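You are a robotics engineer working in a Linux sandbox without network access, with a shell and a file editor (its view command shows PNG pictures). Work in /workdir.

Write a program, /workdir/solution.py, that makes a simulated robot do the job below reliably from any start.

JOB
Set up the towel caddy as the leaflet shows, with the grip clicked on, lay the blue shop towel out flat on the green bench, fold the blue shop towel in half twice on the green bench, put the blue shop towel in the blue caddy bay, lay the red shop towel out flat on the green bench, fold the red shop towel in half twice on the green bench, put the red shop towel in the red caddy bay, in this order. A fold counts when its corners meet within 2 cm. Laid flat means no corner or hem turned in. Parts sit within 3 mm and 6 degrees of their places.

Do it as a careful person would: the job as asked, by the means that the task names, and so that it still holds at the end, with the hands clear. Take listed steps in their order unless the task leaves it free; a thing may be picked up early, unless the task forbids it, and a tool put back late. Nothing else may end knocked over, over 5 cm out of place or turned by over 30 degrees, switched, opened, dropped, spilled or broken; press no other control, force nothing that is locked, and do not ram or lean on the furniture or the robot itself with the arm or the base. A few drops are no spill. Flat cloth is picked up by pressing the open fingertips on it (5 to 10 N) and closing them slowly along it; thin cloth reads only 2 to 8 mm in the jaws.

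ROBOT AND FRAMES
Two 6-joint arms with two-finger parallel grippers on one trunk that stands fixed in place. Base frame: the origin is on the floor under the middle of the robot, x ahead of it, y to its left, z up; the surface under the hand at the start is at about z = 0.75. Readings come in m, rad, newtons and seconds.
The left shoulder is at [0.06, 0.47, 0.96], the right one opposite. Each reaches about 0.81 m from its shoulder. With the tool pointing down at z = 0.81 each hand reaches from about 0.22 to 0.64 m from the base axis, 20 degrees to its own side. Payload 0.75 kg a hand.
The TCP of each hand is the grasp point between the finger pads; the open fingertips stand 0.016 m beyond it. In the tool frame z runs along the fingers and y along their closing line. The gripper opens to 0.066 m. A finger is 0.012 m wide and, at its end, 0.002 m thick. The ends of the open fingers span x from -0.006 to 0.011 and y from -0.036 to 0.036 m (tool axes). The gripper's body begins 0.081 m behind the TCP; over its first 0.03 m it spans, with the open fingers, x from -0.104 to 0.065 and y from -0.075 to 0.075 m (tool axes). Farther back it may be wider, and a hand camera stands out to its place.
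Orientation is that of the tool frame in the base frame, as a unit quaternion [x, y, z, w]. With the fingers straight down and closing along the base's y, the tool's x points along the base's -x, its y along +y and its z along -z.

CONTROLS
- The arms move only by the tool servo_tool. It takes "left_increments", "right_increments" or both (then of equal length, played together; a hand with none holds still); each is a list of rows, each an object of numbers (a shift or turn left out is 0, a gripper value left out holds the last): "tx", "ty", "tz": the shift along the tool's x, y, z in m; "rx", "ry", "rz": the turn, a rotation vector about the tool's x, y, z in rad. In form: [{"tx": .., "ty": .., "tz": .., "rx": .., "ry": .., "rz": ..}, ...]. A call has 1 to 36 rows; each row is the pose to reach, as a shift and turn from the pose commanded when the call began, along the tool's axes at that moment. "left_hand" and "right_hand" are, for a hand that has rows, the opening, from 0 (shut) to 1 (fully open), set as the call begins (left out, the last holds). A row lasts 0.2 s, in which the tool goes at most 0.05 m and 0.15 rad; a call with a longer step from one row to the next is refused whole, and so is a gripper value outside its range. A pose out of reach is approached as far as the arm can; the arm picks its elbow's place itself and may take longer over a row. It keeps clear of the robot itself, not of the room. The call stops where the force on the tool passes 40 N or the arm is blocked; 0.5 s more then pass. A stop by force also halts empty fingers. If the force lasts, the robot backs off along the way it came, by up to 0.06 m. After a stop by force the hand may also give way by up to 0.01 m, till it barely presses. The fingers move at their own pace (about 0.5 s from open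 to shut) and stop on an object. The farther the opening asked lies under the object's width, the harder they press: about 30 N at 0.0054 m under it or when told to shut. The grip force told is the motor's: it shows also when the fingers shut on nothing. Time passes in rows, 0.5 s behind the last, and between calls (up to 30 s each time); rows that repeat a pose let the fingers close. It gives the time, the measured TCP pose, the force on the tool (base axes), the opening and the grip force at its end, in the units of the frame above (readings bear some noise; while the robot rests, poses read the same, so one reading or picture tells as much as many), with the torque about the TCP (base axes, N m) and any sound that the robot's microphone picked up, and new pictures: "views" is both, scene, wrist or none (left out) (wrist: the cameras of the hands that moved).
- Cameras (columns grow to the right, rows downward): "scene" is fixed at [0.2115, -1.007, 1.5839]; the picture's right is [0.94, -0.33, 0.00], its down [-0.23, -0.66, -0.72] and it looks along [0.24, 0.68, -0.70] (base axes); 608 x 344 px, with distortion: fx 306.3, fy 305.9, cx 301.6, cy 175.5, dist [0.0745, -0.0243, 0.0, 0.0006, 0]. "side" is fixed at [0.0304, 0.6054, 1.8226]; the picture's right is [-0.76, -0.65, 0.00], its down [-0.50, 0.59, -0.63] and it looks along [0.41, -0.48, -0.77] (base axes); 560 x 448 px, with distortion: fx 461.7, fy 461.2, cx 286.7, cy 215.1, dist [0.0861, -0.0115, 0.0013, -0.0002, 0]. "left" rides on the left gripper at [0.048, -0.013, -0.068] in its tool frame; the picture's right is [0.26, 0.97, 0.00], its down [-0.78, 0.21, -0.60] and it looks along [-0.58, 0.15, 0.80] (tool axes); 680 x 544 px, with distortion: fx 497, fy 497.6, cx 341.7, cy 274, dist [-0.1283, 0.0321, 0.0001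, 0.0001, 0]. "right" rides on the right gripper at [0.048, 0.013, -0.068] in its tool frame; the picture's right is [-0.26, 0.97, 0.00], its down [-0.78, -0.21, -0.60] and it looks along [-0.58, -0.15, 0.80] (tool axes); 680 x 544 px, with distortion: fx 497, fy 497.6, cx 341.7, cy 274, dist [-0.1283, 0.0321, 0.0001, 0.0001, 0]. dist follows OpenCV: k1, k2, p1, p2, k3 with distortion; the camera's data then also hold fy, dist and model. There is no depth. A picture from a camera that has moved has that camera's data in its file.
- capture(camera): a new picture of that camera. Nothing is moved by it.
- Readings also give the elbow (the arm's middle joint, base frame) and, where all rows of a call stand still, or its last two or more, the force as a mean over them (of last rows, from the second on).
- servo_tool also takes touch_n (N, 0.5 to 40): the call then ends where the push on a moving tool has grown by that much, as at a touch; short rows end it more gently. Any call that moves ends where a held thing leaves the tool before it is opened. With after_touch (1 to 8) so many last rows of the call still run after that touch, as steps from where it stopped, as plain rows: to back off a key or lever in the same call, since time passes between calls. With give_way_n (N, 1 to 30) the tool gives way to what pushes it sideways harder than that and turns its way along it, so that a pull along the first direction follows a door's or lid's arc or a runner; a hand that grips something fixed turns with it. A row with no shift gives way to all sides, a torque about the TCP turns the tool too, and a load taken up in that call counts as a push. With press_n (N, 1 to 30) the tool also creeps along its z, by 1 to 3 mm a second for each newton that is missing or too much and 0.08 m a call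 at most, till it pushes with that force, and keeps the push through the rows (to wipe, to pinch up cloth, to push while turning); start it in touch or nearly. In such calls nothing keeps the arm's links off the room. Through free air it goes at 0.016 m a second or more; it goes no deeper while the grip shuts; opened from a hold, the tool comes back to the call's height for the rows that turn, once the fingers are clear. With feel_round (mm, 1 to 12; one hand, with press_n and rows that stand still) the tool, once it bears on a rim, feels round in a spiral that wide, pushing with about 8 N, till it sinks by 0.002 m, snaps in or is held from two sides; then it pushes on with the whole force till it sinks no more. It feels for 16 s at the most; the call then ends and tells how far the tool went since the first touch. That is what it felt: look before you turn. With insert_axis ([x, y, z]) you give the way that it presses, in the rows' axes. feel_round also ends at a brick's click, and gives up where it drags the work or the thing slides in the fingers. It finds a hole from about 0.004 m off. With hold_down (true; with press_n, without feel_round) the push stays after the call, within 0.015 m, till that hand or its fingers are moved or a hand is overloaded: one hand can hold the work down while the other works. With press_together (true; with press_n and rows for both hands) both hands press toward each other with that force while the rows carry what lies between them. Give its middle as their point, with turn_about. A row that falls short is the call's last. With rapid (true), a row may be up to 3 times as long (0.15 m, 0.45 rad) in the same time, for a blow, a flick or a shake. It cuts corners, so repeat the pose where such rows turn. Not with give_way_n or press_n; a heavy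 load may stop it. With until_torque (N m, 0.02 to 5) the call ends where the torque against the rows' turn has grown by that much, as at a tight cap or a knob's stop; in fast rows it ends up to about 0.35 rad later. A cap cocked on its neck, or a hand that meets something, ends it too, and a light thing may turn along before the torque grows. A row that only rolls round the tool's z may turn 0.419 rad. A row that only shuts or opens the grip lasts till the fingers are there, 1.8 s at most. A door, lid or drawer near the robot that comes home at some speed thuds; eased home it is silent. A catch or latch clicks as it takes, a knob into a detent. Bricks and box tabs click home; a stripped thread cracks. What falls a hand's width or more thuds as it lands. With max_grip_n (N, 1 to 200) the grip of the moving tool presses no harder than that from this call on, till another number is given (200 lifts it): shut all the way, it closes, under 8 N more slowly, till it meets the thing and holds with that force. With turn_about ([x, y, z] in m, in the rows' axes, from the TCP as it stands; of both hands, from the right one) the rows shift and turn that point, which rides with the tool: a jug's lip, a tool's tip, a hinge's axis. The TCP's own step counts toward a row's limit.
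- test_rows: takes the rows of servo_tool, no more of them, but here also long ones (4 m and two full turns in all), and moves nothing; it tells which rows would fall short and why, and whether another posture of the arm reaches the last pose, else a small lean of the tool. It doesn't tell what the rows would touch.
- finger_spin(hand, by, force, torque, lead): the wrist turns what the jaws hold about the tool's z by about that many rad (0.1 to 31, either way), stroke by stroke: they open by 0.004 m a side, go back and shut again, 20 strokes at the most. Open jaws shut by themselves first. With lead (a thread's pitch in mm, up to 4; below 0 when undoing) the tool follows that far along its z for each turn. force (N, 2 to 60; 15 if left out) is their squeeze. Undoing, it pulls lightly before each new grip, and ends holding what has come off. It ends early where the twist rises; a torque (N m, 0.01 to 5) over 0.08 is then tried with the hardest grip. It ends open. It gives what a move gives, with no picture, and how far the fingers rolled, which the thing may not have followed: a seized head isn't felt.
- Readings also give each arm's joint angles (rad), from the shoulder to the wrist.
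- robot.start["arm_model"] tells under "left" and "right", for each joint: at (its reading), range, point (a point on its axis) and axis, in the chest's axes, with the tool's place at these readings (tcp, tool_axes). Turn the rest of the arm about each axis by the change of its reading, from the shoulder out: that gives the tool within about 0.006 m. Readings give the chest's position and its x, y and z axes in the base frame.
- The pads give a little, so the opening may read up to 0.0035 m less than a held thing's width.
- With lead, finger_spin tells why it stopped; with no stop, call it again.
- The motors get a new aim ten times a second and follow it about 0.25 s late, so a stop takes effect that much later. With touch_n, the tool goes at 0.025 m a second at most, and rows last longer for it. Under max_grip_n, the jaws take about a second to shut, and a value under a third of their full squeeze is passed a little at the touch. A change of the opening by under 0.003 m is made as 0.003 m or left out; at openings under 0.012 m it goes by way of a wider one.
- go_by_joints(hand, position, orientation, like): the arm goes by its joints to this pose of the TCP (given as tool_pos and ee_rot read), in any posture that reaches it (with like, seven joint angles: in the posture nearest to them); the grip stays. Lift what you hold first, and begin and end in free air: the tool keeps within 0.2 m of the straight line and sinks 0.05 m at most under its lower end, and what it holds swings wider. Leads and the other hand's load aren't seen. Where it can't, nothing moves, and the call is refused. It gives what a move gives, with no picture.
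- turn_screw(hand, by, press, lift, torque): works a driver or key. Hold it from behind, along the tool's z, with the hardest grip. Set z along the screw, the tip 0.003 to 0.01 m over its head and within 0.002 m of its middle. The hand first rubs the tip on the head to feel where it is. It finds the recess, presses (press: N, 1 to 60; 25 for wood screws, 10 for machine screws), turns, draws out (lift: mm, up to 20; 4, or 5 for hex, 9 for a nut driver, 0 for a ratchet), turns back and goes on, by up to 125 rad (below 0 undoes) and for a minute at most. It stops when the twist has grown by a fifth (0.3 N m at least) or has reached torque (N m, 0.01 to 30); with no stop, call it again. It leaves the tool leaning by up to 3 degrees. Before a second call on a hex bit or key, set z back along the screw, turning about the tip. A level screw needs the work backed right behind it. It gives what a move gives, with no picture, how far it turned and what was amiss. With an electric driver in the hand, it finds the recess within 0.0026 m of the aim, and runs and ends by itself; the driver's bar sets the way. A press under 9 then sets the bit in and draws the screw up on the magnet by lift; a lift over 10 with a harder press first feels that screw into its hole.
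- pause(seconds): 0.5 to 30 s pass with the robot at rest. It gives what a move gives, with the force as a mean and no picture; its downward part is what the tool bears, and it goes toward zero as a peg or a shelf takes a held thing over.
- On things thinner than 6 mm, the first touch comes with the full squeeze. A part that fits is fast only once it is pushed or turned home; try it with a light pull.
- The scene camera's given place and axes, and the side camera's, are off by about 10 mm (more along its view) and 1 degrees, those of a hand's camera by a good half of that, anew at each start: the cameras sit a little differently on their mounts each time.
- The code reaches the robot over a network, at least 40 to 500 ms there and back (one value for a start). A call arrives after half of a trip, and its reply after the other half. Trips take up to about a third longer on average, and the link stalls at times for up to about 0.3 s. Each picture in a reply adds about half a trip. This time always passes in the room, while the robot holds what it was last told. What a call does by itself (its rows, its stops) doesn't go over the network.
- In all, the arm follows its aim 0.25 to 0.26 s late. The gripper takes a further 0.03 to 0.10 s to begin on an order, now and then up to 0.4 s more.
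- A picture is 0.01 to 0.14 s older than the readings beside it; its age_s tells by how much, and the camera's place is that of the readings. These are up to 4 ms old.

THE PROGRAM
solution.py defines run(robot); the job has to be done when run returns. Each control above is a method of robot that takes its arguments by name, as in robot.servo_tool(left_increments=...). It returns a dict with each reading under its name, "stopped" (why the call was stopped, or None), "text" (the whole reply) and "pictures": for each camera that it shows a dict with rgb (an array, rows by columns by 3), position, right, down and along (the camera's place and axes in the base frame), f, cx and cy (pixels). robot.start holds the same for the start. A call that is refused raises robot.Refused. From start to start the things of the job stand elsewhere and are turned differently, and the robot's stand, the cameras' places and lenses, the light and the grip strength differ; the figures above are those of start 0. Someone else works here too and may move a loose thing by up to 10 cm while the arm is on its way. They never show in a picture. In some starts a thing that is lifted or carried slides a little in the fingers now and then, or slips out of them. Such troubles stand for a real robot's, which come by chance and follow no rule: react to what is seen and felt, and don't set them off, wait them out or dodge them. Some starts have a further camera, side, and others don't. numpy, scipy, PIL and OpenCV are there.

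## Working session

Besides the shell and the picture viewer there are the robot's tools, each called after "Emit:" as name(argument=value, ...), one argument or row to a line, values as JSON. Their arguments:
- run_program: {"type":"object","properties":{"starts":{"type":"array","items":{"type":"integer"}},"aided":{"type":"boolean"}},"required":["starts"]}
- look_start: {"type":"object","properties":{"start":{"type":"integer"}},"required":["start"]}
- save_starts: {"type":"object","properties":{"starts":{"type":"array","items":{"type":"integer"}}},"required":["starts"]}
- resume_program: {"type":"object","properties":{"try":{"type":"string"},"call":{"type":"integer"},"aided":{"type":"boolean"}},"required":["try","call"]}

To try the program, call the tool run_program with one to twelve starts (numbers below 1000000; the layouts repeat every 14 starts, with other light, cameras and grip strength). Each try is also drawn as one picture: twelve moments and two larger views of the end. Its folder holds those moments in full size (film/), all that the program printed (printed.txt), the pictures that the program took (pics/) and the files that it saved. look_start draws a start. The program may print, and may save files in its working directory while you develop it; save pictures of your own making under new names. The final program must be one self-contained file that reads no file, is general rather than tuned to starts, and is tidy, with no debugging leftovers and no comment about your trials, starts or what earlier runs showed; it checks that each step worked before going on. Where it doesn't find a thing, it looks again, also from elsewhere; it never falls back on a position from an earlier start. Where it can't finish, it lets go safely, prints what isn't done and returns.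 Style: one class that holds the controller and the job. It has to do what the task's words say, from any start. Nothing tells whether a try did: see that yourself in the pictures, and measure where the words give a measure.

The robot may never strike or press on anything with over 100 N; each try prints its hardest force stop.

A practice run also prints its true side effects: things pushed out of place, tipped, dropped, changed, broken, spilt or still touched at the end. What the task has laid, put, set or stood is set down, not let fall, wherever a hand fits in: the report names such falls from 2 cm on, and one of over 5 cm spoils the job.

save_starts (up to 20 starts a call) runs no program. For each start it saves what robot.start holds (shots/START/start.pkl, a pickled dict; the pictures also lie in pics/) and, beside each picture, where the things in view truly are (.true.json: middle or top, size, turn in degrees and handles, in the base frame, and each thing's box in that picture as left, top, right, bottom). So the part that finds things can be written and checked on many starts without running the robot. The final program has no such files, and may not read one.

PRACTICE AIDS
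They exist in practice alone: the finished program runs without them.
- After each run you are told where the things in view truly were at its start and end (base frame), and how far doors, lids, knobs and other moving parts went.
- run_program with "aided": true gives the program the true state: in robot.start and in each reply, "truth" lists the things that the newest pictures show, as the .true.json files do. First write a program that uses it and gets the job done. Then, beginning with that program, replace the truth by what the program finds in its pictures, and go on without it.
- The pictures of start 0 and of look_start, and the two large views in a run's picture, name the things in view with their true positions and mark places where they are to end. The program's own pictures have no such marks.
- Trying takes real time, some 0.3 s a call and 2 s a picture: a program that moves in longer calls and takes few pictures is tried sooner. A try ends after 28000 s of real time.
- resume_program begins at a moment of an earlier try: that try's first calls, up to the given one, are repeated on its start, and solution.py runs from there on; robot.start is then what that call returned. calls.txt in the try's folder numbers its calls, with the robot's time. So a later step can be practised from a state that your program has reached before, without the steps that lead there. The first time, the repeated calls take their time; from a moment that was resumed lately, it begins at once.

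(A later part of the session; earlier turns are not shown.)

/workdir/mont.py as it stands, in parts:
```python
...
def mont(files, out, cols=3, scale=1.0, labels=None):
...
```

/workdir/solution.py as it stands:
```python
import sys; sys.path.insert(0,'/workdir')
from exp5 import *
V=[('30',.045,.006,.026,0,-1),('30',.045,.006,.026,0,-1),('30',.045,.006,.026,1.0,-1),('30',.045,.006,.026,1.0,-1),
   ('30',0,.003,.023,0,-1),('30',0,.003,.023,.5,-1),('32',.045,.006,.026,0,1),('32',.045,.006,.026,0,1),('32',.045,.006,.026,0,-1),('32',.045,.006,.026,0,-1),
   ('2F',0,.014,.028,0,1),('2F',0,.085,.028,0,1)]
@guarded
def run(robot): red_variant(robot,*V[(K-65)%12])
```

```bash
cd /workdir; cat mont.py so.py; ls runs/060_start66 runs/060_start67; python3 - <<'E'
import glob
from mont import mont
F=[];L=[]
for s in (66,67,68,69,70,75):
    f=sorted(glob.glob(f'runs/060_start{s}/o_*.png'))
    print(s,[x[-7:-4] for x in f])
E
```

```text
import sys, cv2, numpy as np
def mont(files, out, cols=3, scale=1.0, labels=None):
    ims=[cv2.imread(f) if isinstance(f,str) else f for f in files]
    ims=[cv2.resize(i,None,fx=scale,fy=scale,interpolation=cv2.INTER_AREA if scale<1 else cv2.INTER_CUBIC) for i in ims]
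    h=max(i.shape[0] for i in ims); w=max(i.shape[1] for i in ims)
    rows=(len(ims)+cols-1)//cols
    M=np.zeros((rows*h,cols*w,3),np.uint8)
    for k,i in enumerate(ims):
        r,c=divmod(k,cols); M[r*h:r*h+i.shape[0],c*w:c*w+i.shape[1]]=i
        lab=labels[k] if labels else (files[k][-28:] if isinstance(files[k],str) else str(k))
        cv2.putText(M,lab,(c*w+3,r*h+14),cv2.FONT_HERSHEY_SIMPLEX,0.45,(0,255,255),1)
    cv2.imwrite(out,M)
if __name__=='__main__':
    mont(sys.argv[4:],sys.argv[1],int(sys.argv[2]),float(sys.argv[3]))
import sys,glob,os,cv2
from mont import mont
fs=sum([sorted(glob.glob(f'/workdir/runs/{k}*/o_*.png')) for k in sys.argv[1].split(',')],[])
if len(sys.argv)>4: fs=eval('fs['+sys.argv[4]+']')
mont(fs,'/workdir/v/a.png',int(sys.argv[2]),float(sys.argv[3]),[f.split('/')[-2][:3]+f.split('/')[-2][9:]+' '+os.path.basename(f)[2:-4] for f in fs]); print(len(fs))
runs/060_start66:
calls.txt
film
film.png
log.txt
o_045.png
o_061.png
o_073.png
o_087.png
o_105.png
o_121.png
o_155.png
o_181.png
o_205.png
pics
printed.txt
red_155.pkl
red_181.pkl
red_205.pkl
slid.pkl
solution.py
views

runs/060_start67:
calls.txt
film
film.png
log.txt
o_045.png
o_061.png
o_073.png
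o_087.png
o_105.png
o_121.png
o_157.png
o_175.png
o_200.png
o_222.png
o_244.png
pics
printed.txt
red_157.pkl
red_200.pkl
red_222.pkl
red_244.pkl
slid.pkl
solution.py
views
66 ['045', '061', '073', '087', '105', '121', '155', '181', '205']
67 ['045', '061', '073', '087', '105', '121', '157', '175', '200', '222', '244']
68 ['045', '061', '073', '087', '105', '121', '155', '179', '197']
69 ['045', '061', '073', '087', '105', '144', '162', '197', '215']
70 ['045', '061', '073', '087', '105', '141', '159', '177']
75 ['045', '061', '073', '087', '105', '131', '161', '180']
```

```bash
cd /workdir; python3 - <<'E'
import glob
from mont import mont
S=[(66,'073'),(66,'087'),(66,'105'),(66,'121'),(66,'155'),(67,'157'),(68,'155'),(69,'144'),(70,'141'),(67,'175'),(67,'200'),(75,'131')]
mont([f'runs/060_start{s}/o_{n}.png' for s,n in S],'v/a.png',4,1.0,[f'{s} {n}' for s,n in S])
E
```

```text
(no output)
```

View /workdir/v/a.png

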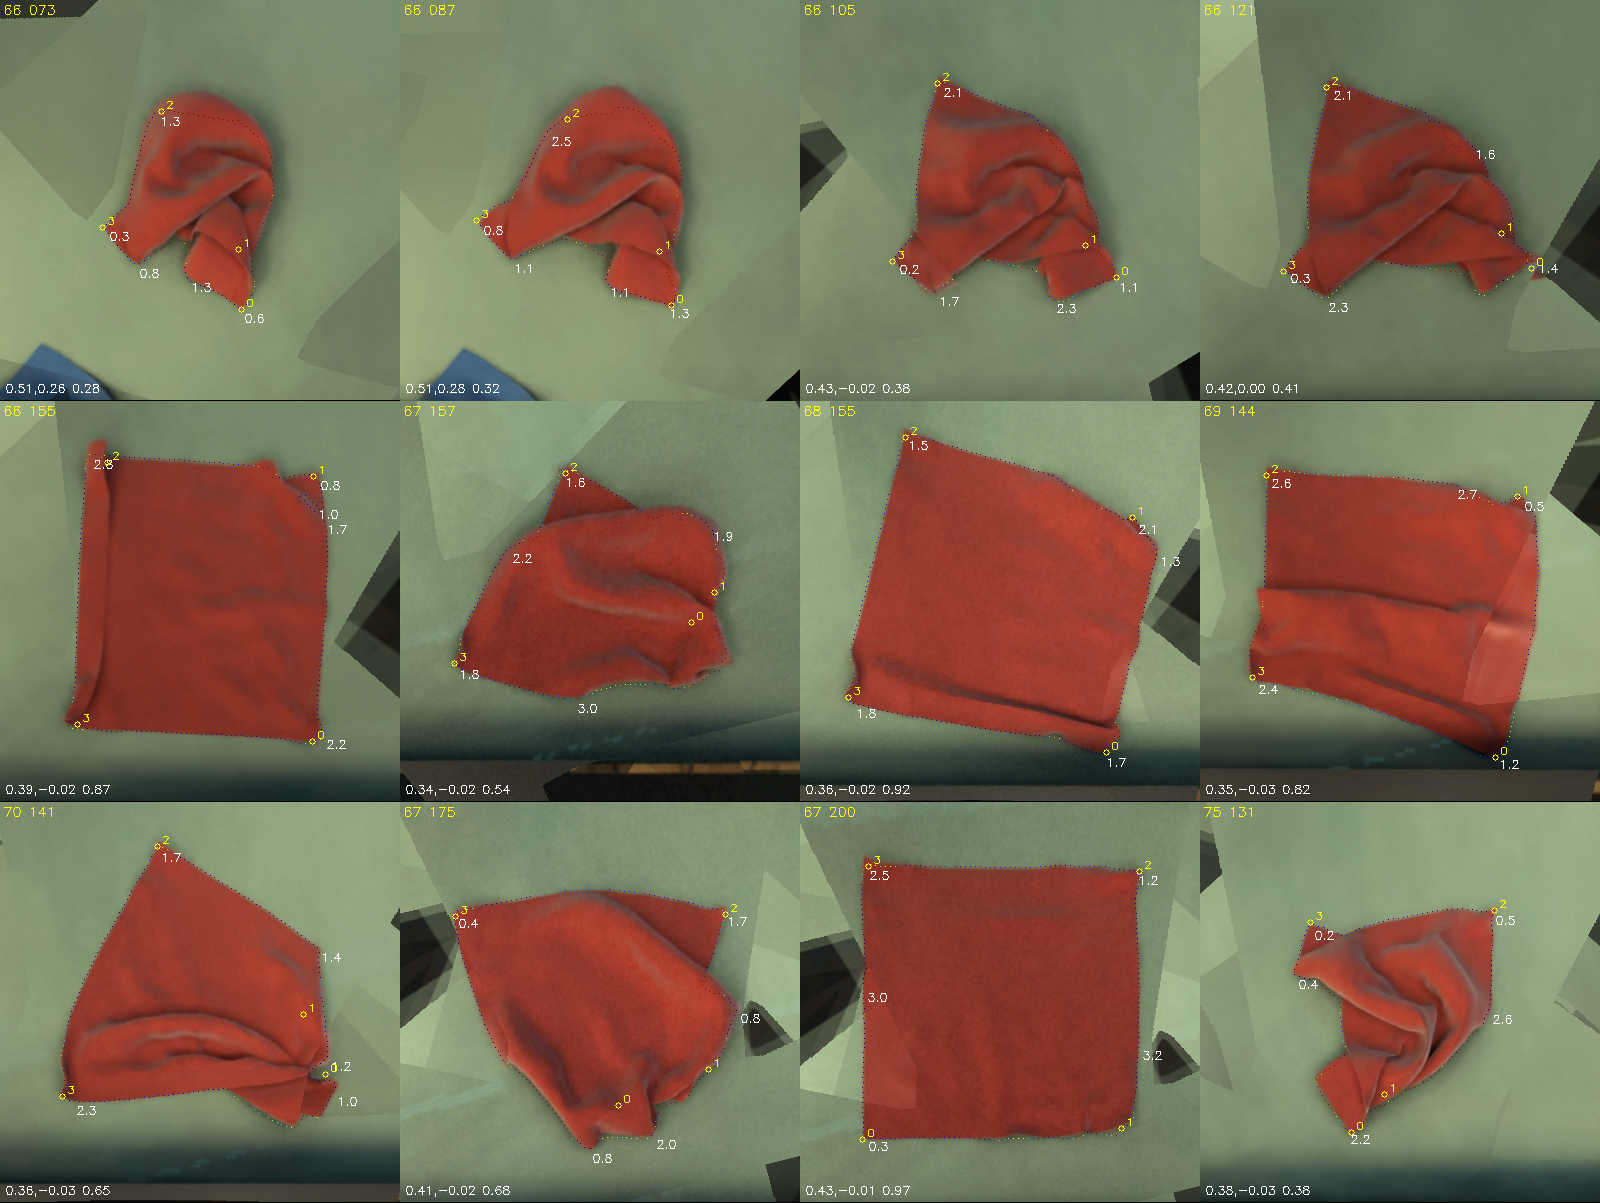

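```bash
cd /workdir; for s in 66 67 68 69 70 75; do echo == $s; grep -E "SEEN red|pinched|stretched|hanging|TUNE|MISS|swept|smooth" runs/060_start$s/log.txt | sed -e 's/blur.*TRUE/TRUE/' | cut -c1-230; done
```

```text
== 66
[0 0s] TUNE {'v': ['30', 0.045, 0.006, 0.026, 0, -1]}
[73 140s] SEEN red area 0.274 sides [158, 157, 120, 129] TRUE [[[396, 220, 2], [456, 223, 1], [594, 300, 1], [478, 359, 1]], 0.28, 0.797, 'maxd', 214]
[87 161s] SEEN red area 0.31 sides [208, 152, 118, 136] TRUE [[[403, 212, 2], [457, 224, 1], [589, 316, 1], [488, 407, 1]], 0.32, 0.799, 'maxd', 213]
[105 194s] SEEN red area 0.382 sides [220, 121, 158, 184] TRUE [[[355, -135, 1], [387, -104, 1], [549, 44, 10], [371, 89, 1]], 0.38, 0.785, 'maxd', 264]
[121 223s] SEEN red area 0.422 sides [202, 139, 166, 191] TRUE [[[353, -128, 20], [388, -98, 1], [534, 77, 10], [350, 120, 1]], 0.41, 0.791, 'maxd', 274]
[129 236s] pinched None [[[1.1, 0.694, 0.148], 0.0021, 0.2], [[-0.0264, -1.4, 0.284], 0.0011, 0.2]]
[135 246s] hanging 126.0 [0.001, 0.0013]
[155 285s] SEEN red area 0.87 sides [250, 265, 229, 271] TRUE [[[247, -129, 10], [512, -130, 7], [526, 76, 25], [264, 106, 21]], 0.87, 0.775, 'maxd', 347]
[163 297s] pinched None [[[-0.248, 1.2, -0.615], 0.0022, 0.2], [[-1.3, 0.69, 1.2], 0.0018, 0.2]]
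[168 306s] hanging 113.6 [0.0022, 0.0018]
[181 331s] SEEN red area 0.891 sides [244, 272, 241, 271] TRUE [[[289, -141, 5], [559, -131, 17], [552, 90, 27], [297, 91, 28]], 0.89, 0.778, 'maxd', 351]
[205 375s] SEEN red area 0.894 sides [247, 272, 239, 272] TRUE [[[271, -159, 1], [543, -146, 16], [537, 73, 27], [280, 76, 28]], 0.89, 0.778, 'maxd', 354]
== 67
[0 0s] TUNE {'v': ['30', 0.045, 0.006, 0.026, 1.0, -1]}
[73 136s] SEEN red area 0.275 sides [157, 157, 121, 129] TRUE [[[396, 221, 2], [456, 223, 1], [594, 300, 1], [478, 359, 1]], 0.28, 0.797, 'maxd', 213]
[87 158s] SEEN red area 0.32 sides [207, 150, 117, 138] TRUE [[[403, 213, 2], [458, 227, 1], [589, 322, 1], [486, 412, 1]], 0.32, 0.8, 'maxd', 216]
[92 164s] MISS None {'left': [-2.0, 2.0, -6.0]}
[105 189s] SEEN red area 0.384 sides [205, 128, 157, 183] TRUE [[[351, -128, 3], [385, -100, 1], [549, 47, 10], [373, 94, 1]], 0.39, 0.794, 'maxd', 264]
[121 215s] SEEN red area 0.432 sides [253, 83, 213, 196] TRUE [[[345, -119, 27], [385, -100, 1], [538, 73, 11], [352, 128, 2]], 0.43, 0.799, 'maxd', 273]
[130 228s] pinched None [[[0.129, 1.4, -0.791], 0.0018, 0.2], [[0.445, -1.0, -0.118], 0.0018, 0.2]]
[137 240s] hanging 126.0 [0.001, 0.0016]
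[157 274s] SEEN red area 0.555 sides [240, 156, 161, 219] TRUE [[[315, -111, 1], [345, -134, 7], [464, 15, 13], [274, 126, 10]], 0.54, 0.79, 'maxd', 270]
[175 308s] SEEN red area 0.673 sides [269, 154, 154, 268] TRUE [[[303, -42, 1], [339, -132, 3], [494, -149, 9], [492, 121, 7]], 0.68, 0.789, 'maxd', 296]
[175 308s] stretched 6 [10.9, 8.2] [[494.8, 121.7, 750.0], [495.2, -148.4, 750.0]]
[183 320s] pinched None [[[-2.9, -1.6, -1.8], 0.0018, 0.2], [[-2.0, 1.9, 0.435], 0.0023, 0.2]]
[187 327s] hanging 126.0 [0.0018, 0.0023]
[200 351s] SEEN red area 0.971 sides [265, 253, 272, 271] TRUE [[[289, 124, 1], [300, -135, 21], [557, -153, 2], [562, 118, 13]], 0.97, 0.771, 'maxd', 385]
[200 351s] smooth [0.2, 0.4]
[213 371s] swept [[[-0.513, 0.0528, 0.0903], 0.0642], [[1.1, 0.281, 0.966], 0.0642]]
[222 387s] SEEN red area 0.981 sides [274, 267, 273, 270] TRUE [[[290, 122, 1], [287, -150, 12], [555, -158, 1], [562, 114, 13]], 0.98, 0.763, 'maxd', 386]
[222 387s] smooth [0.35, 0.35]
[235 404s] swept [[[-1.1, -1.1, -1.5], 0.0642], [[-2.2, 2.9, 0.807], 0.0645]]
[244 421s] SEEN red area 0.981 sides [271, 269, 274, 270] TRUE [[[290, 123, 1], [288, -150, 10], [556, -157, 1], [562, 118, 11]], 0.98, 0.761, 'maxd', 386]
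== 68
[0 0s] TUNE {'v': ['30', 0.045, 0.006, 0.026, 1.0, -1]}
[73 124s] SEEN red area 0.274 sides [158, 156, 122, 129] TRUE [[[396, 220, 2], [456, 223, 1], [594, 300, 1], [478, 359, 1]], 0.28, 0.797, 'maxd', 214]
[87 143s] SEEN red area 0.318 sides [211, 151, 116, 137] TRUE [[[404, 212, 3], [459, 227, 1], [589, 323, 1], [484, 412, 1]], 0.32, 0.8, 'maxd', 216]
[105 171s] SEEN red area 0.381 sides [202, 128, 156, 184] TRUE [[[357, -134, 1], [388, -104, 1], [550, 45, 10], [372, 86, 1]], 0.39, 0.793, 'maxd', 263]
[121 196s] SEEN red area 0.416 sides [237, 45, 237, 195] TRUE [[[352, -126, 28], [388, -102, 1], [538, 72, 10], [351, 122, 2]], 0.42, 0.799, 'maxd', 272]
[129 211s] pinched None [[[0.0767, 0.722, -0.628], 0.0019, 0.2], [[3.1, -0.23, 2.3], 0.0032, 0.2]]
[135 221s] hanging 126.0 [0.0017, 0.0013]
[155 253s] SEEN red area 0.916 sides [262, 211, 274, 270] TRUE [[[210, -124, 1], [445, -150, 4], [525, 77, 10], [265, 134, 11]], 0.92, 0.769, 'maxd', 374]
[163 268s] pinched None [[[0.405, 0.971, -1.1], 0.0017, 0.35], [[-2.9, 2.1, 2.5], 0.0036, 0.2]]
[166 274s] hanging 126.0 [0.0017, 0.0023]
[179 296s] SEEN red area 0.934 sides [272, 267, 237, 244] TRUE [[[348, -204, 1], [575, -114, 4], [547, 119, 10], [287, 60, 11]], 0.93, 0.77, 'maxd', 379]
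[187 307s] MISS None {'right': [-1.0, -1.0, -5.0]}
[197 324s] SEEN red area 0.963 sides [274, 268, 254, 254] TRUE [[[316, -179, 1], [561, -109, 4], [524, 142, 7], [260, 86, 11]], 0.96, 0.769, 'maxd', 383]
== 69
[0 0s] TUNE {'v': ['30', 0, 0.003, 0.023, 0, -1]}
[73 152s] SEEN red area 0.272 sides [158, 158, 120, 129] TRUE [[[396, 220, 2], [456, 223, 1], [594, 300, 1], [478, 359, 1]], 0.28, 0.797, 'maxd', 214]
[87 175s] SEEN red area 0.32 sides [210, 151, 119, 136] TRUE [[[405, 210, 2], [459, 226, 1], [588, 320, 1], [487, 411, 1]], 0.32, 0.799, 'maxd', 217]
[105 210s] SEEN red area 0.38 sides [215, 122, 159, 186] TRUE [[[358, -133, 1], [390, -103, 1], [549, 48, 10], [370, 88, 1]], 0.38, 0.794, 'maxd', 263]
[114 226s] pinched None [[[-1.6, 1.2, 0.443], 0.0015, 0.3], [[5.1, 0.578, 3.6], 0.0023, 0.3]]
[124 241s] hanging 125.9 [0.0015, 0.0023]
[144 281s] SEEN red area 0.83 sides [257, 251, 262, 205] TRUE [[[192, -121, 1], [453, -143, 4], [474, 108, 10], [272, 122, 13]], 0.82, 0.783, 'maxd', 363]
[152 298s] MISS None {'left': [-6.0, -8.0, 0.0], 'right': [-2.0, 6.0, 3.0]}
[162 317s] SEEN red area 0.763 sides [207, 265, 213, 233] TRUE [[[450, -193, 1], [539, 41, 9], [373, 161, 11], [267, -11, 14]], 0.76, 0.779, 'maxd', 362]
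[162 317s] stretched 5 [12.2, 11.5] [[488.4, 99.9, 750.0], [494.0, -152.8, 750.0]]
[170 336s] pinched None [[[-0.131, 0.145, 0.94], 0.0021, 0.2], [[-2.5, 2.4, 2.6], 0.0034, 0.2]]
[176 346s] hanging 126.0 [0.0019, 0.0025]
[197 387s] SEEN red area 0.753 sides [246, 268, 303, 148] TRUE [[[530, -187, 1], [522, 35, 1], [445, 186, 9], [322, -25, 14]], 0.75, 0.771, 'maxd', 383]
[215 421s] SEEN red area 0.771 sides [251, 270, 299, 144] TRUE [[[477, -203, 1], [485, 15, 1], [418, 178, 9], [269, -44, 14]], 0.79, 0.766, 'maxd', 386]
== 70
[0 0s] TUNE {'v': ['30', 0, 0.003, 0.023, 0.5, -1]}
[73 156s] SEEN red area 0.272 sides [158, 157, 121, 130] TRUE [[[396, 221, 2], [456, 223, 1], [594, 300, 1], [478, 359, 1]], 0.28, 0.797, 'maxd', 213]
[87 181s] SEEN red area 0.321 sides [212, 152, 113, 140] TRUE [[[403, 213, 3], [459, 228, 1], [589, 323, 1], [485, 413, 1]], 0.32, 0.8, 'maxd', 216]
[92 190s] MISS None {'left': [-4.0, -0.0, -6.0]}
[105 218s] SEEN red area 0.379 sides [217, 126, 160, 180] TRUE [[[348, -125, 9], [388, -99, 1], [550, 49, 10], [375, 95, 2]], 0.38, 0.794, 'maxd', 267]
[113 232s] pinched None [[[0.296, 0.678, -1.2], 0.0019, 0.25], [[1.4, -1.4, 1.5], 0.0026, 0.3]]
[120 244s] MISS None {'left': [-4.0, -3.0, 0.0], 'right': [-2.0, 5.0, 0.0]}
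[121 247s] hanging 124.7 [0.0015, 0.002]
[141 287s] SEEN red area 0.662 sides [259, 169, 189, 264] TRUE [[[284, -156, 14], [344, -134, 2], [512, 12, 10], [262, 107, 16]], 0.65, 0.779, 'maxd', 283]
[149 303s] MISS None {'left': [-6.0, -4.0, -2.0], 'right': [-3.0, 3.0, 2.0]}
[159 322s] SEEN red area 0.732 sides [244, 210, 192, 268] TRUE [[[339, -176, 17], [425, -150, 2], [538, 37, 8], [271, 81, 16]], 0.73, 0.774, 'maxd', 292]
[159 322s] stretched 6 [77.5, 5.3] [[526.3, 43.5, 750.0], [491.6, -147.1, 750.0]]
[177 358s] SEEN red area 0.73 sides [244, 212, 190, 268] TRUE [[[339, -177, 17], [425, -151, 2], [536, 37, 9], [271, 81, 15]], 0.73, 0.774, 'maxd', 291]
[177 358s] stretched 6 [62.2, 5.5] [[501.9, 50.9, 750.0], [491.8, -147.2, 750.0]]
== 75
[0 0s] TUNE {'v': ['2F', 0, 0.014, 0.028, 0, 1]}
[73 148s] SEEN red area 0.272 sides [157, 154, 123, 129] TRUE [[[396, 220, 2], [456, 223, 1], [594, 300, 1], [478, 359, 1]], 0.28, 0.797, 'maxd', 214]
[87 170s] SEEN red area 0.319 sides [210, 149, 116, 139] TRUE [[[404, 213, 3], [459, 228, 1], [589, 323, 1], [484, 413, 1]], 0.32, 0.8, 'maxd', 215]
[105 203s] SEEN red area 0.37 sides [213, 169, 121, 182] TRUE [[[247, 24, 5], [283, -10, 1], [470, -122, 10], [460, 60, 1]], 0.38, 0.795, 'maxd', 267]
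[113 220s] pinched None [[[1.4, 2.5, -1.5], 0.0037, 0.25], [[-0.494, -2.0, 0.223], 0.0065, 0.25]]
[131 253s] SEEN red area 0.365 sides [211, 171, 114, 185] TRUE [[[246, 20, 4], [284, -13, 1], [468, -123, 10], [456, 61, 2]], 0.38, 0.795, 'maxd', 264]
[139 267s] pinched None [[[-2.5, -1.6, -1.0], 0.002, 0.3], [[-0.586, 0.212, 1.2], 0.002, 0.3]]
[148 280s] hanging 114.9 [0.002, 0.002]
[161 306s] SEEN red area 0.8 sides [266, 268, 239, 205] TRUE [[[339, 141, 1], [298, -125, 10], [564, -127, 7], [540, 110, 2]], 0.81, 0.781, 'maxd', 350]
[169 323s] pinched None [[[1.6, 1.7, -1.0], 0.0037, 0.2], [[1.8, -0.947, 1.9], 0.0, 0.2]]
[180 343s] SEEN red area 0.814 sides [265, 255, 237, 215] TRUE [[[333, 140, 1], [299, -119, 9], [555, -134, 8], [544, 99, 1]], 0.82, 0.78, 'maxd', 353]
```

```bash
cd /workdir; python3 - <<'E'
import glob
from mont import mont
S=[(75,'105'),(75,'161'),(75,'180'),(67,'244'),(68,'179'),(68,'197')]
mont([f'runs/060_start{s}/o_{n}.png' for s,n in S],'v/a.png',3,1.3,[f'{s} {n}' for s,n in S])
E
grep -E "pairs|grips|covered" runs/060_start75/log.txt | cut -c1-300; grep -E "TUNE|grips|covered|Error" runs/060_start7[1-4]/log.txt | cut -c1-200; grep SEEN runs/060_start71/log.txt | tail -2 | cut -c1-300
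```

```text
[105 203s] covered {1: 0.0, -1: 0.0265}
[105 203s] grips [0.25, 0.25]
[131 253s] pairs [[1.0, [0.454, 0.0609], [0.468, -0.121]], [1.3, [0.404, 0.0763], [0.468, -0.121]], [3.9, [0.454, 0.0609], [0.369, -0.117]]]
[161 306s] pairs [[2.4, [0.338, 0.139], [0.292, -0.123]], [3.1, [0.561, -0.125], [0.292, -0.123]], [3.6, [0.532, 0.11], [0.561, -0.125]]]
runs/060_start71/log.txt:[0 0s] TUNE {'v': ['32', 0.045, 0.006, 0.026, 0, 1]}
runs/060_start71/log.txt:[121 204s] covered {1: 0.0, -1: 0.0252}
runs/060_start71/log.txt:[121 204s] grips None
runs/060_start71/log.txt:TypeError: 'NoneType' object is not subscriptable
runs/060_start72/log.txt:[0 0s] TUNE {'v': ['32', 0.045, 0.006, 0.026, 0, 1]}
runs/060_start72/log.txt:[121 236s] covered {1: 0.0, -1: 0.025}
runs/060_start72/log.txt:[121 236s] grips None
runs/060_start72/log.txt:TypeError: 'NoneType' object is not subscriptable
runs/060_start73/log.txt:[0 0s] TUNE {'v': ['32', 0.045, 0.006, 0.026, 0, -1]}
runs/060_start73/log.txt:[121 192s] covered {1: 0.0, -1: 0.0316}
runs/060_start73/log.txt:[121 192s] grips None
runs/060_start73/log.txt:TypeError: 'NoneType' object is not subscriptable
runs/060_start74/log.txt:[0 0s] TUNE {'v': ['32', 0.045, 0.006, 0.026, 0, -1]}
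runs/060_start74/log.txt:[121 202s] covered {1: 0.0, -1: 0.0261}
runs/060_start74/log.txt:[121 202s] grips None
runs/060_start74/log.txt:TypeError: 'NoneType' object is not subscriptable
[105 176s] SEEN red area 0.376 sides [189, 142, 145, 181] blur [3.3, 7.2, 2.3, 1.0] doubt [0.2, 1.1, 1.2, 2.1, 2.2] TRUE [[[261, -107, 1], [302, -100, 1], [523, -85, 10], [414, 59, 1]], 0.39, 0.792, 'maxd', 263]
[121 204s] SEEN red area 0.424 sides [212, 133, 168, 195] blur [4.3, 8.8, 4.0, 1.0] doubt [0.5, 2.4, 2.5, 3.7, 4.1] TRUE [[[264, -98, 22], [304, -98, 1], [530, -61, 11], [417, 97, 2]], 0.42, 0.797, 'maxd', 269]
```

View /workdir/v/a.png

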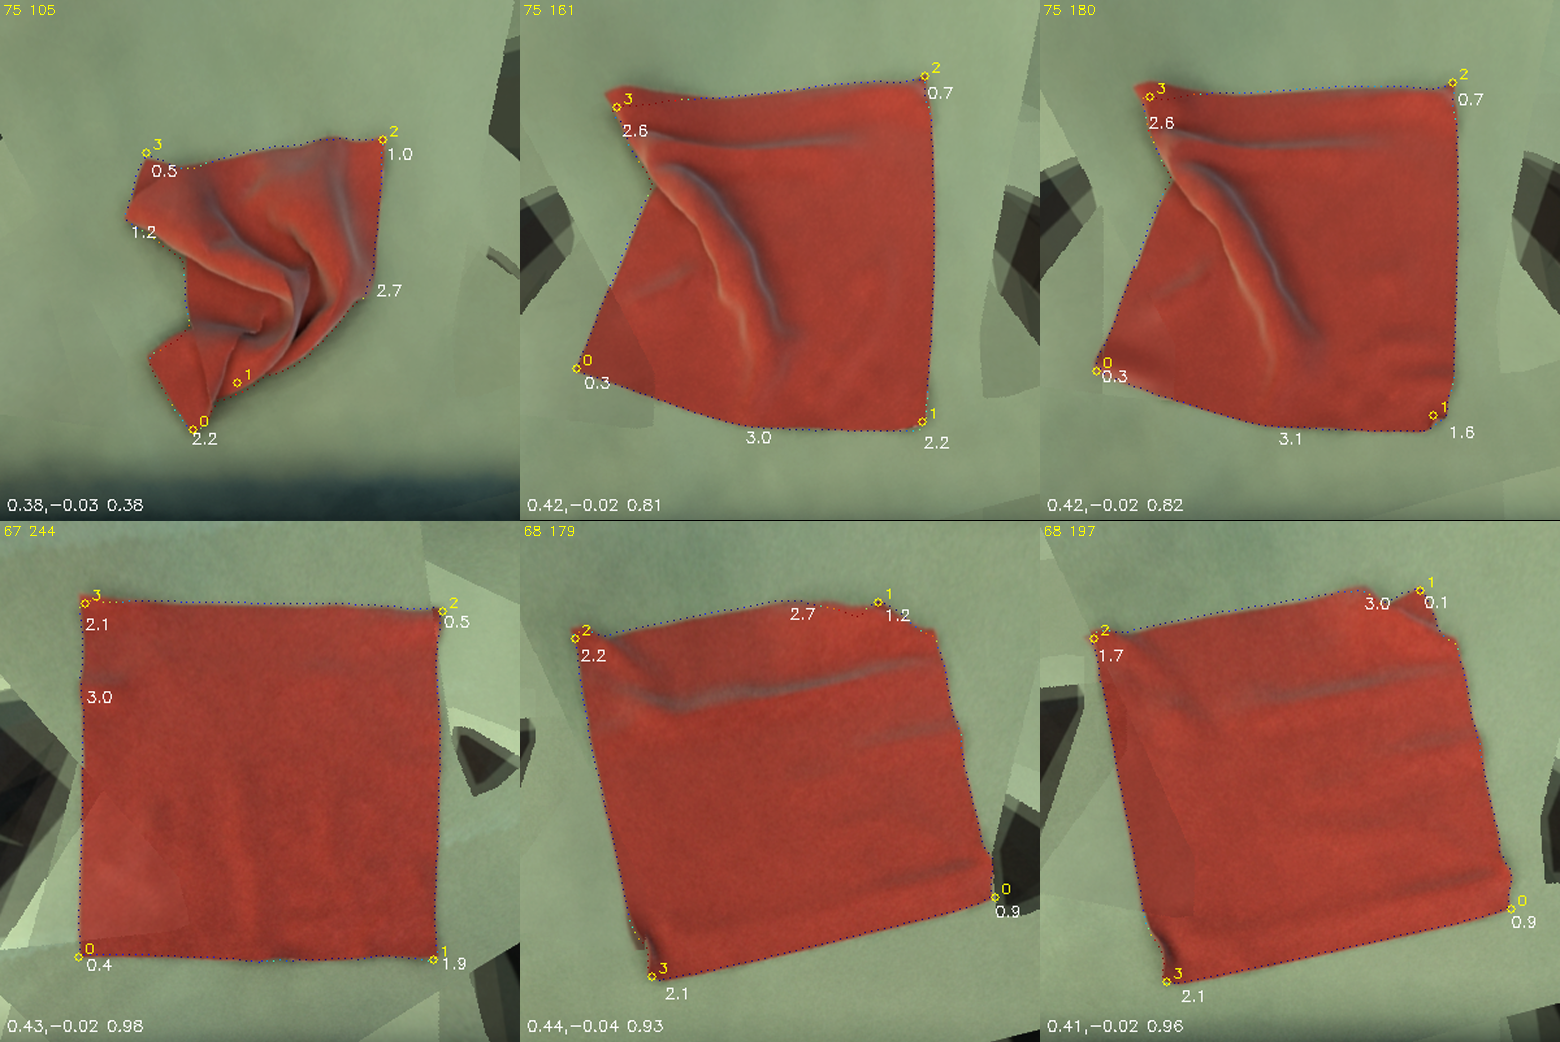

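```bash
cd /workdir; cat > an7.py <<'E'
# follow fold 1: shear between the plies
import sys,glob,re,numpy as np
f=lambda a:str(np.round(a).astype(int).tolist()).replace(' ','')
def arr(l,tag): return np.array(eval('[['+l.split(tag)[1].split('[[',1)[1].lstrip('[').split(']]')[0]+']]'),float)
for d in sorted(glob.glob(f'runs/{sys.argv[1]}*')):
    L=open(d+'/log.txt').read().split('\n')
    for i,l in enumerate(L):
        if 'TRUE plumb' in l and [x for x in L[:i] if 'STATE' in x][-1].endswith(' 0'):
            A=arr([x for x in L[:i] if 'SEEN' in x][-1],'TRUE'); Pn=arr([x for x in L[:i] if 'TRUE pinched' in x][-1],'pinched'); P=arr(l,'plumb'); H=arr([x for x in L[i:] if 'TRUE hanging' in x][0],'hanging')
            E=arr([x for x in L[i:] if 'SEEN' in x][0],'TRUE')
            o=np.argsort(-A[:,0]); FL,FR=sorted(o[:2],key=lambda k:-A[k,1]); NL,NR=sorted(o[2:],key=lambda k:-A[k,1])
            sp=np.array([eval(x[x.rindex('['):]) for x in [x for x in L[:i] if 'spans' in x][-2:]])
            e=(sp[0]-sp[1]); e/=np.linalg.norm(e); n=np.array([e[1],-e[0],0]); m=sp.mean(0)
            sh=lambda C,e=np.array([0,1,0]):f([(C[FL]-C[NL])@e,(C[FR]-C[NR])@e])
            print(d[14:],[FL,FR,NL,NR].__repr__().replace('np.int64','').replace('(','').replace(')',''),'flat n',f((A[[FL,FR,NL,NR]]-m)@n),'z',f(A[[FL,FR,NL,NR],2]),'shear flat',sh(A,e),'pinched',sh(Pn,e),'plumb',sh(P,e),f([P[FL,2]-P[NL,2],P[FR,2]-P[NR,2]]),'hang',sh(H),'end',sh(E),'x',f([E[FL,0]-E[NL,0],E[FR,0]-E[NR,0]]),'z',f(E[[FL,FR,NL,NR],2]))
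E
python3 an7.py 059; python3 an7.py 053;python3 an7.py 055
```

```text
53 [3, 2, 0, 1] flat n [129,129,-141,-138] z [6,5,1,4] shear flat [-10,-8] pinched [-9,-7] plumb [-2,-6] [1,-1] hang [-3,-9] end [-2,-3] x [-3,2] z [10,7,4,1]
54 [3, 2, 0, 1] flat n [130,127,-140,-138] z [1,4,3,1] shear flat [-14,-13] pinched [-14,-14] plumb [-5,-11] [3,-2] hang [-8,-12] end [-6,-7] x [-2,2] z [3,3,1,1]
55 [3, 2, 0, 1] flat n [126,129,-140,-138] z [7,4,2,1] shear flat [-6,-8] pinched [-10,-11] plumb [-12,-24] [6,5] hang [-14,-21] end [-16,-23] x [5,-17] z [9,5,1,1]
56 [3, 2, 0, 1] flat n [132,131,-138,-138] z [1,4,2,1] shear flat [-10,-5] pinched [-11,-11] plumb [-3,-9] [3,-2] hang [-5,-9] end [-4,-4] x [-3,-2] z [3,4,1,1]
57 [3, 2, 0, 1] flat n [125,127,-143,-141] z [1,5,2,1] shear flat [-11,-12] pinched [-7,-9] plumb [-5,-10] [5,-2] hang [-6,-12] end [-6,-7] x [-4,3] z [3,5,1,1]
58 [3, 2, 0, 1] flat n [136,133,-137,-136] z [6,5,2,1] shear flat [-16,-13] pinched [-14,-14] plumb [-8,-12] [3,-2] hang [-9,-14] end [-9,-8] x [-3,2] z [8,4,1,1]
59 [3, 2, 0, 1] flat n [129,130,-143,-144] z [1,6,2,1] shear flat [-8,-8] pinched [-9,-8] plumb [-4,-6] [2,0] hang [-3,-8] end [-4,-4] x [-4,-1] z [3,8,1,1]
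60 [3, 2, 0, 1] flat n [129,132,-140,-140] z [7,6,2,1] shear flat [-13,-12] pinched [-16,-15] plumb [-9,-10] [3,0] hang [-9,-13] end [-9,-8] x [-3,-3] z [9,7,1,1]
61 [3, 2, 0, 1] flat n [135,134,-138,-134] z [6,4,2,1] shear flat [-5,-4] pinched [-2,-2] plumb [-1,-6] [4,-1] hang [-2,-9] end [-1,-3] x [-2,-1] z [10,6,1,1]
62 [3, 2, 0, 1] flat n [129,125,-144,-143] z [1,5,2,1] shear flat [-12,-12] pinched [-11,-10] plumb [-3,-9] [4,-2] hang [-6,-11] end [-6,-7] x [-3,1] z [3,6,1,1]
63 [3, 2, 0, 1] flat n [127,129,-144,-141] z [7,6,2,1] shear flat [-11,-9] pinched [-11,-10] plumb [-6,-9] [2,-2] hang [-7,-10] end [-7,-5] x [-3,2] z [9,7,1,1]
```

```bash
cd /workdir; cat runs/059_start53/solution.py; python3 an6.py 053 | cut -c1-220; python3 an6.py 055| cut -c1-220; for s in 53 56 57 58; do grep -E "pinched|spans|widths|jammed" runs/059_start$s/log.txt | grep -v TRUE | sed -n 2,12p | cut -c1-200; echo; done
```

```text
import sys; sys.path.insert(0,'/workdir')
from full import *
class D(Dev):
    def is_stowed(s,c): return True
@guarded
def run(robot):
    i=(K-53)%12; e=[None,.020,.014,.026][i%4]; b=(i+i//4)%2
    vars(TUNE).update(ease=(e,e),lean=(1.0,1.4,1.0)[i//4],rise=(.002,.002,0.0)[i//4],tease=not b,again=bool(b),passes=2,steps=12)
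    s=D(Counting(robot)); s.has_side='side' in robot.start['pictures']; s.robot.truth=robot.start.get('truth')
    s.log('TUNE',vars(TUNE)); s.calibrate(); s.save('cal')
    for c in ('blue','red'):
        TUNE.until=3 if c=='blue' else 2
        try: s.put_away(c); s.log('DONE',c)
        except JobError as e: s.log('TOWEL FAILED',c,e); break
[107 198s] pinched None [[[1.9, 1.5, -0.226], 0.004, 0.2], [[-0.57, 2.3, 1.8], 0.0, 0.2]]
[162 288s] spans 133.5 133.6 32.1 [424.2, 115.6, 750.0]
[162 288s] spans 131.3 134.0 29.6 [429.9, -117.1, 750.0]
[170 305s] pinched None [[[-0.549, 1.8, -0.496], 0.004, 0.35], [[-0.75, 0.811, 1.6], 0.0043, 0.35]]
[178 318s] widths [0.0025, 0.0018]
[189 334s] spans 136.7 139.8 29.4 [274.1, -17.6, 750.0]
[189 334s] spans 139.2 136.8 32.4 [371.2, -17.7, 750.0]
[207 368s] spans 136.4 139.5 30.6 [400.1, 31.8, 750.0]
[207 368s] spans 137.2 138.3 32.7 [407.8, -64.0, 750.0]
[215 385s] jammed [0.0043, 0.0085]
[217 388s] pinched None [[[1.9, -1.3, 0.299], 0.0043, 0.55], [[3.5, 1.3, 2.5], 0.01, 0.6]]

[140 216s] spans 134.0 133.2 31.5 [436.6, 105.8, 750.0]
[140 216s] spans 132.7 133.7 28.9 [425.1, -125.0, 750.0]
[150 230s] pinched 0.026 [[[2.1, -1.5, 2.0], 0.002, 0.35], [[0.913, -0.0177, 2.9], 0.0022, 0.35]]
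[158 240s] widths [0.002, 0.0022]
[169 256s] spans 136.7 140.5 30.1 [268.5, -16.3, 750.0]
[169 256s] spans 138.7 138.6 33.0 [365.3, -20.6, 750.0]
[187 283s] spans 136.8 141.0 30.8 [396.4, 28.6, 750.0]
[187 283s] spans 137.5 138.3 32.8 [405.9, -66.7, 750.0]
[199 303s] pinched 0.026 [[[0.366, 0.842, 3.5], 0.0034, 0.55], [[-0.0628, 0.764, 3.8], 0.0045, 0.6]]
[207 312s] widths [0.0034, 0.0045]
[331 487s] pinched None [[[1.3, -1.4, 1.4], 0.002, 0.55], [[1.8, 2.4, 3.0], 0.0022, 0.6]]

[140 222s] spans 133.0 131.9 30.8 [430.0, 110.9, 750.0]
[140 222s] spans 131.2 133.8 31.1 [438.7, -122.0, 750.0]
[148 237s] pinched None [[[0.422, 1.4, 0.467], 0.0025, 0.35], [[-0.253, -0.502, 0.886], 0.0042, 0.35]]
[156 247s] widths [0.0022, 0.0022]
[167 262s] spans 136.7 138.9 30.2 [274.2, -14.4, 750.0]
[167 262s] spans 139.5 138.5 33.3 [370.2, -13.5, 750.0]
[185 291s] spans 137.4 138.8 31.0 [398.4, 31.8, 750.0]
[185 291s] spans 139.7 137.9 31.9 [405.3, -63.8, 750.0]
[193 303s] jammed [0.0036, 0.0104]
[195 307s] pinched None [[[2.7, -0.673, 0.915], 0.0036, 0.4], [[0.536, 4.3, 2.5], 0.0036, 0.7]]
[204 319s] widths [0.0031, 0.0036]

[140 224s] spans 136.4 134.7 29.0 [413.3, 127.4, 750.0]
[140 224s] spans 131.4 133.7 30.0 [426.8, -102.6, 750.0]
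[150 238s] pinched 0.02 [[[-0.623, 0.381, 2.8], 0.002, 0.35], [[-0.456, -0.114, 2.4], 0.0021, 0.35]]
[158 249s] widths [0.002, 0.002]
[169 264s] spans 137.8 141.4 29.5 [274.2, -14.9, 750.0]
[169 264s] spans 140.6 140.5 32.4 [370.3, -15.2, 750.0]
[187 293s] spans 138.3 140.6 30.4 [399.6, 32.2, 750.0]
[187 293s] spans 139.4 139.8 31.0 [406.0, -63.0, 750.0]
[197 312s] pinched 0.02 [[[-2.1, -0.0928, 3.9], 0.0032, 0.45], [[0.747, 0.441, 4.4], 0.0046, 0.65]]
[207 325s] widths [0.0031, 0.005]
[311 474s] pinched None [[[0.582, -2.9, 2.2], 0.0022, 0.5], [[0.413, 0.202, 1.9], 0.0022, 0.2]]
```

```bash
cd /workdir; cat > an8.py <<'E'
# follow the corners through the stow: protrusion toward the open end (e) and sideways (n), relative to BO
import sys,glob,re,numpy as np
f=lambda a:str(np.round(a).astype(int).tolist()).replace(' ','')
def arr(l,tag): return np.array(eval('[['+l.split(tag)[1].split('[[',1)[1].lstrip('[').split(']]')[0]+']]'),float)
for d in sorted(glob.glob(f'runs/{sys.argv[1]}*')):
    L=open(d+'/log.txt').read().split('\n')
    for i,l in enumerate(L):
        if 'TRUE scooped' in l:
            j=[k for k in range(i) if 'TRUE hanging' in L[k]][-1]
            A=arr([x for x in L[:j] if 'SEEN' in x][-1],'TRUE'); S=[arr(x,'TRUE') for x in L[j:i] if 'SEEN' in x]; H=arr(L[j],'hanging')
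            way=np.sign(S[0][:,0].mean()-.395e3)*-1
            o=np.argsort(-way*A[:,0]); BO,LI=sorted(o[:2],key=lambda k:-A[k,2]); TO,UI=sorted(o[2:],key=lambda k:-A[k,2]); K=[LI,UI,TO]
            def rel(C,e): e=np.array(e,float); n=np.cross([0,0,1],e); return f((C[K]-C[BO])@e)+f((C[K]-C[BO])@n)+'z'+f(C[[BO]+K,2])+' %d'%max(np.linalg.norm(a-b) for a in C for b in C)
            out=[d[14:],'fold',rel(S[0],[-way,0,0]),'staged',rel(S[-1],[0,1,0]),'scoop',rel(arr(l,'scooped'),[0,1,0])]
            for tag in ('on rim','in bay'):
                x=[x for x in L[i:i+8] if 'TRUE '+tag in x]
                if x: out+=[tag,rel(arr(x[0],tag),[0,1,0])]
            x=[x for x in L[i:i+14] if 'SEEN' in x and 'TRUE [[' in x]
            if x and arr(x[0],'TRUE')[:,1].mean()<-200: out+=['end',rel(arr(x[0],'TRUE'),[0,1,0])]
            print(*out)
E
python3 an8.py 059; echo; python3 an8.py 053
```

```text
53 fold [6,2,13][-1,-2,-5]z[11,3,1,1] 17 staged [-5,-1,-13][1,2,5]z[11,3,1,1] 17 scoop [-3,1,-11][3,5,8]z[15,4,1,1] 19 on rim [-5,6,-6][-1,0,3]z[5,4,1,1] 12 in bay [0,15,15][-1,-1,-1]z[19,11,10,7] 19
54 fold [-18,13,14][-9,12,15]z[7,1,7,1] 40 staged [19,-15,-15][6,-11,-14]z[7,1,7,1] 39 scoop [18,-15,-15][6,-12,-15]z[7,1,7,1] 39 on rim [19,-16,-18][6,-10,-11]z[1,1,6,1] 40 in bay [16,-3,-3][3,-8,-10]z[14,14,15,7] 24
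56 fold [4,-13,4][0,14,4]z[8,2,3,1] 22 staged [-3,17,-2][-1,-11,-5]z[8,3,3,1] 22 scoop [-3,17,-3][0,-10,-3]z[8,3,3,1] 22 on rim [-4,16,-2][-2,-10,-6]z[4,2,1,2] 21 in bay [-1,17,17][-2,-8,-7]z[16,10,13,11] 19
57 fold [5,-12,11][2,8,-1]z[10,3,2,2] 24 staged [-4,13,-11][-3,-6,-2]z[10,3,2,2] 24 scoop [-5,13,-11][-2,-6,0]z[12,4,2,4] 24 on rim [-7,11,-10][-3,-4,-2]z[6,3,1,1] 21 in bay [-2,15,19][2,1,3]z[19,12,15,13] 21
58 fold [3,-5,10][7,-1,-5]z[9,3,1,1] 15 staged [-4,4,-10][-7,1,4]z[9,3,1,1] 14 scoop [-2,5,-9][-6,2,5]z[10,3,1,1] 14 on rim [-6,2,-13][-6,1,3]z[8,3,1,1] 15 in bay [-2,12,-2][-4,0,0]z[18,10,10,7] 14
59 fold [7,-17,2][0,14,5]z[10,2,3,3] 27 staged [-6,18,-1][-1,-14,-6]z[10,3,3,3] 27 scoop [-7,17,-3][1,-12,-4]z[14,4,3,4] 27 on rim [-12,14,-3][-1,-12,-5]z[9,4,2,4] 28 in bay [-5,16,28][2,-7,-8]z[19,9,14,14] 34
60 fold [1,-10,7][4,7,-1]z[12,3,2,2] 18 staged [-1,9,-7][-4,-7,1]z[12,3,1,2] 17 scoop [6,15,-2][-5,-7,0]z[11,3,1,1] 19 on rim [15,26,9][-14,-16,-10]z[10,2,1,1] 31 in bay [20,35,24][-15,-15,-14]z[16,10,10,7] 38
61 fold [16,5,20][-6,-10,-10]z[8,3,1,1] 23 staged [-13,-2,-17][5,9,10]z[9,3,1,1] 21 scoop [-10,1,-15][6,9,11]z[10,3,1,1] 20 on rim [-12,-1,-17][4,6,9]z[5,3,1,1] 19 in bay [-4,10,-5][3,5,4]z[19,10,9,7] 15
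62 fold [5,-16,7][3,8,-1]z[10,5,2,3] 24 staged [-5,17,-7][-3,-8,1]z[11,5,2,3] 25 scoop [-4,18,-6][-1,-7,3]z[11,5,2,3] 26 on rim [-7,18,-6][-3,-9,0]z[8,3,2,1] 25 in bay [-1,28,11][-1,-6,-3]z[18,10,11,9] 29
63 fold [4,-2,12][2,-4,-7]z[11,3,1,2] 16 staged [-4,3,-11][0,4,9]z[11,4,1,2] 16 scoop [-2,5,-10][1,6,11]z[13,4,1,1] 19 on rim [-7,2,-12][0,6,11]z[6,4,1,4] 16 in bay [-1,11,5][1,5,6]z[21,13,13,8] 15

28 fold [7,2,17][-1,-2,-5]z[9,4,2,2] 19 staged [-7,-2,-17][1,2,4]z[9,4,2,2] 18 scoop [-4,0,-15][2,3,6]z[10,4,2,2] 18 on rim [-6,5,-11][1,3,6]z[6,4,1,2] 16 in bay [-2,10,4][1,4,4]z[17,12,11,8] 12 end [-2,10,5][0,2,3]z[17,11,11,8] 12
30 fold [3,-15,2][1,-6,-9]z[9,5,2,3] 19 staged [-2,16,0][-1,5,9]z[10,5,3,3] 19 scoop [-1,17,1][2,5,11]z[13,4,2,3] 20 on rim [-4,18,3][0,-2,5]z[8,5,2,3] 22 in bay [1,30,16][-1,-6,-1]z[16,12,16,11] 30 end [1,31,18][-1,-8,-3]z[16,11,16,9] 32
31 fold [-16,-12,-7][-6,-13,-10]z[4,2,2,1] 17 staged [16,13,7][4,11,9]z[4,2,2,1] 17 scoop [17,15,9][3,11,9]z[2,1,1,1] 18 on rim [15,12,7][2,10,7]z[5,1,1,1] 16 in bay [15,14,14][1,6,6]z[11,10,9,7] 15 end [17,15,15][2,7,7]z[10,10,9,7] 17
32 fold [2,-15,5][-2,8,-1]z[13,4,3,3] 21 staged [-2,16,-4][1,-9,0]z[13,4,3,3] 21 scoop [-1,17,-4][2,-8,0]z[14,5,3,3] 22 on rim [-5,13,-8][-1,-10,-4]z[9,3,1,2] 21 in bay [-1,16,3][3,-4,-4]z[19,10,11,7] 18 end [1,18,4][2,-4,-4]z[18,9,11,7] 19
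34 fold [-5,-17,-12][-2,2,7]z[12,7,6,6] 18 staged [4,16,12][3,0,-6]z[12,7,6,6] 17 scoop [4,17,14][1,-1,-7]z[12,7,6,5] 18 on rim [4,19,21][-5,-6,-11]z[8,5,5,4] 24 in bay [5,22,24][-9,-13,-19]z[17,14,19,23] 31 end [5,18,19][-6,-9,-15]z[17,14,19,22] 24
35 fold [0,-13,7][2,-11,-15]z[8,5,1,2] 20 staged [-1,14,-5][-1,9,17]z[8,5,1,2] 20 scoop [-1,13,-8][1,13,18]z[8,5,1,4] 21 on rim [-3,17,-3][0,12,19]z[5,5,1,3] 23 in bay [-2,20,8][2,15,17]z[14,11,7,7] 25 end [-1,21,9][0,13,15]z[13,11,7,7] 25
36 fold [-11,0,6][-1,1,-18]z[15,10,5,6] 24 staged [10,0,-7][1,0,19]z[14,8,5,5] 24 scoop [13,4,-4][-6,-7,11]z[15,9,5,5] 24 on rim [7,0,-7][-7,-7,10]z[12,4,4,8] 22 in bay [11,13,1][-10,-9,7]z[21,17,10,11] 20 end [11,12,0][-5,-4,11]z[21,17,10,11] 20
40 fold [4,10,16][-3,-10,-9]z[7,2,2,1] 19 staged [-2,-9,-15][3,10,9]z[7,2,2,1] 18 scoop [-2,-8,-13][4,10,9]z[7,3,2,1] 16 on rim [-2,-8,-14][1,6,5]z[1,1,1,1] 14 in bay [1,-2,-4][1,6,4]z[15,10,9,7] 9 end [0,-2,-4][1,6,4]z[15,10,9,7] 9
40 fold [2,-5,14][-1,13,4]z[4,1,1,1] 21 staged [-2,5,-13][0,-14,-4]z[3,1,1,1] 20 scoop [-3,6,-16][1,-12,-4]z[7,1,1,1] 23 on rim [-4,6,-12][0,-11,-12]z[1,1,1,1] 18 in bay [-5,0,4][4,-4,-12]z[16,7,8,7] 18 end [-3,3,6][2,-5,-14]z[11,7,8,7] 18
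```

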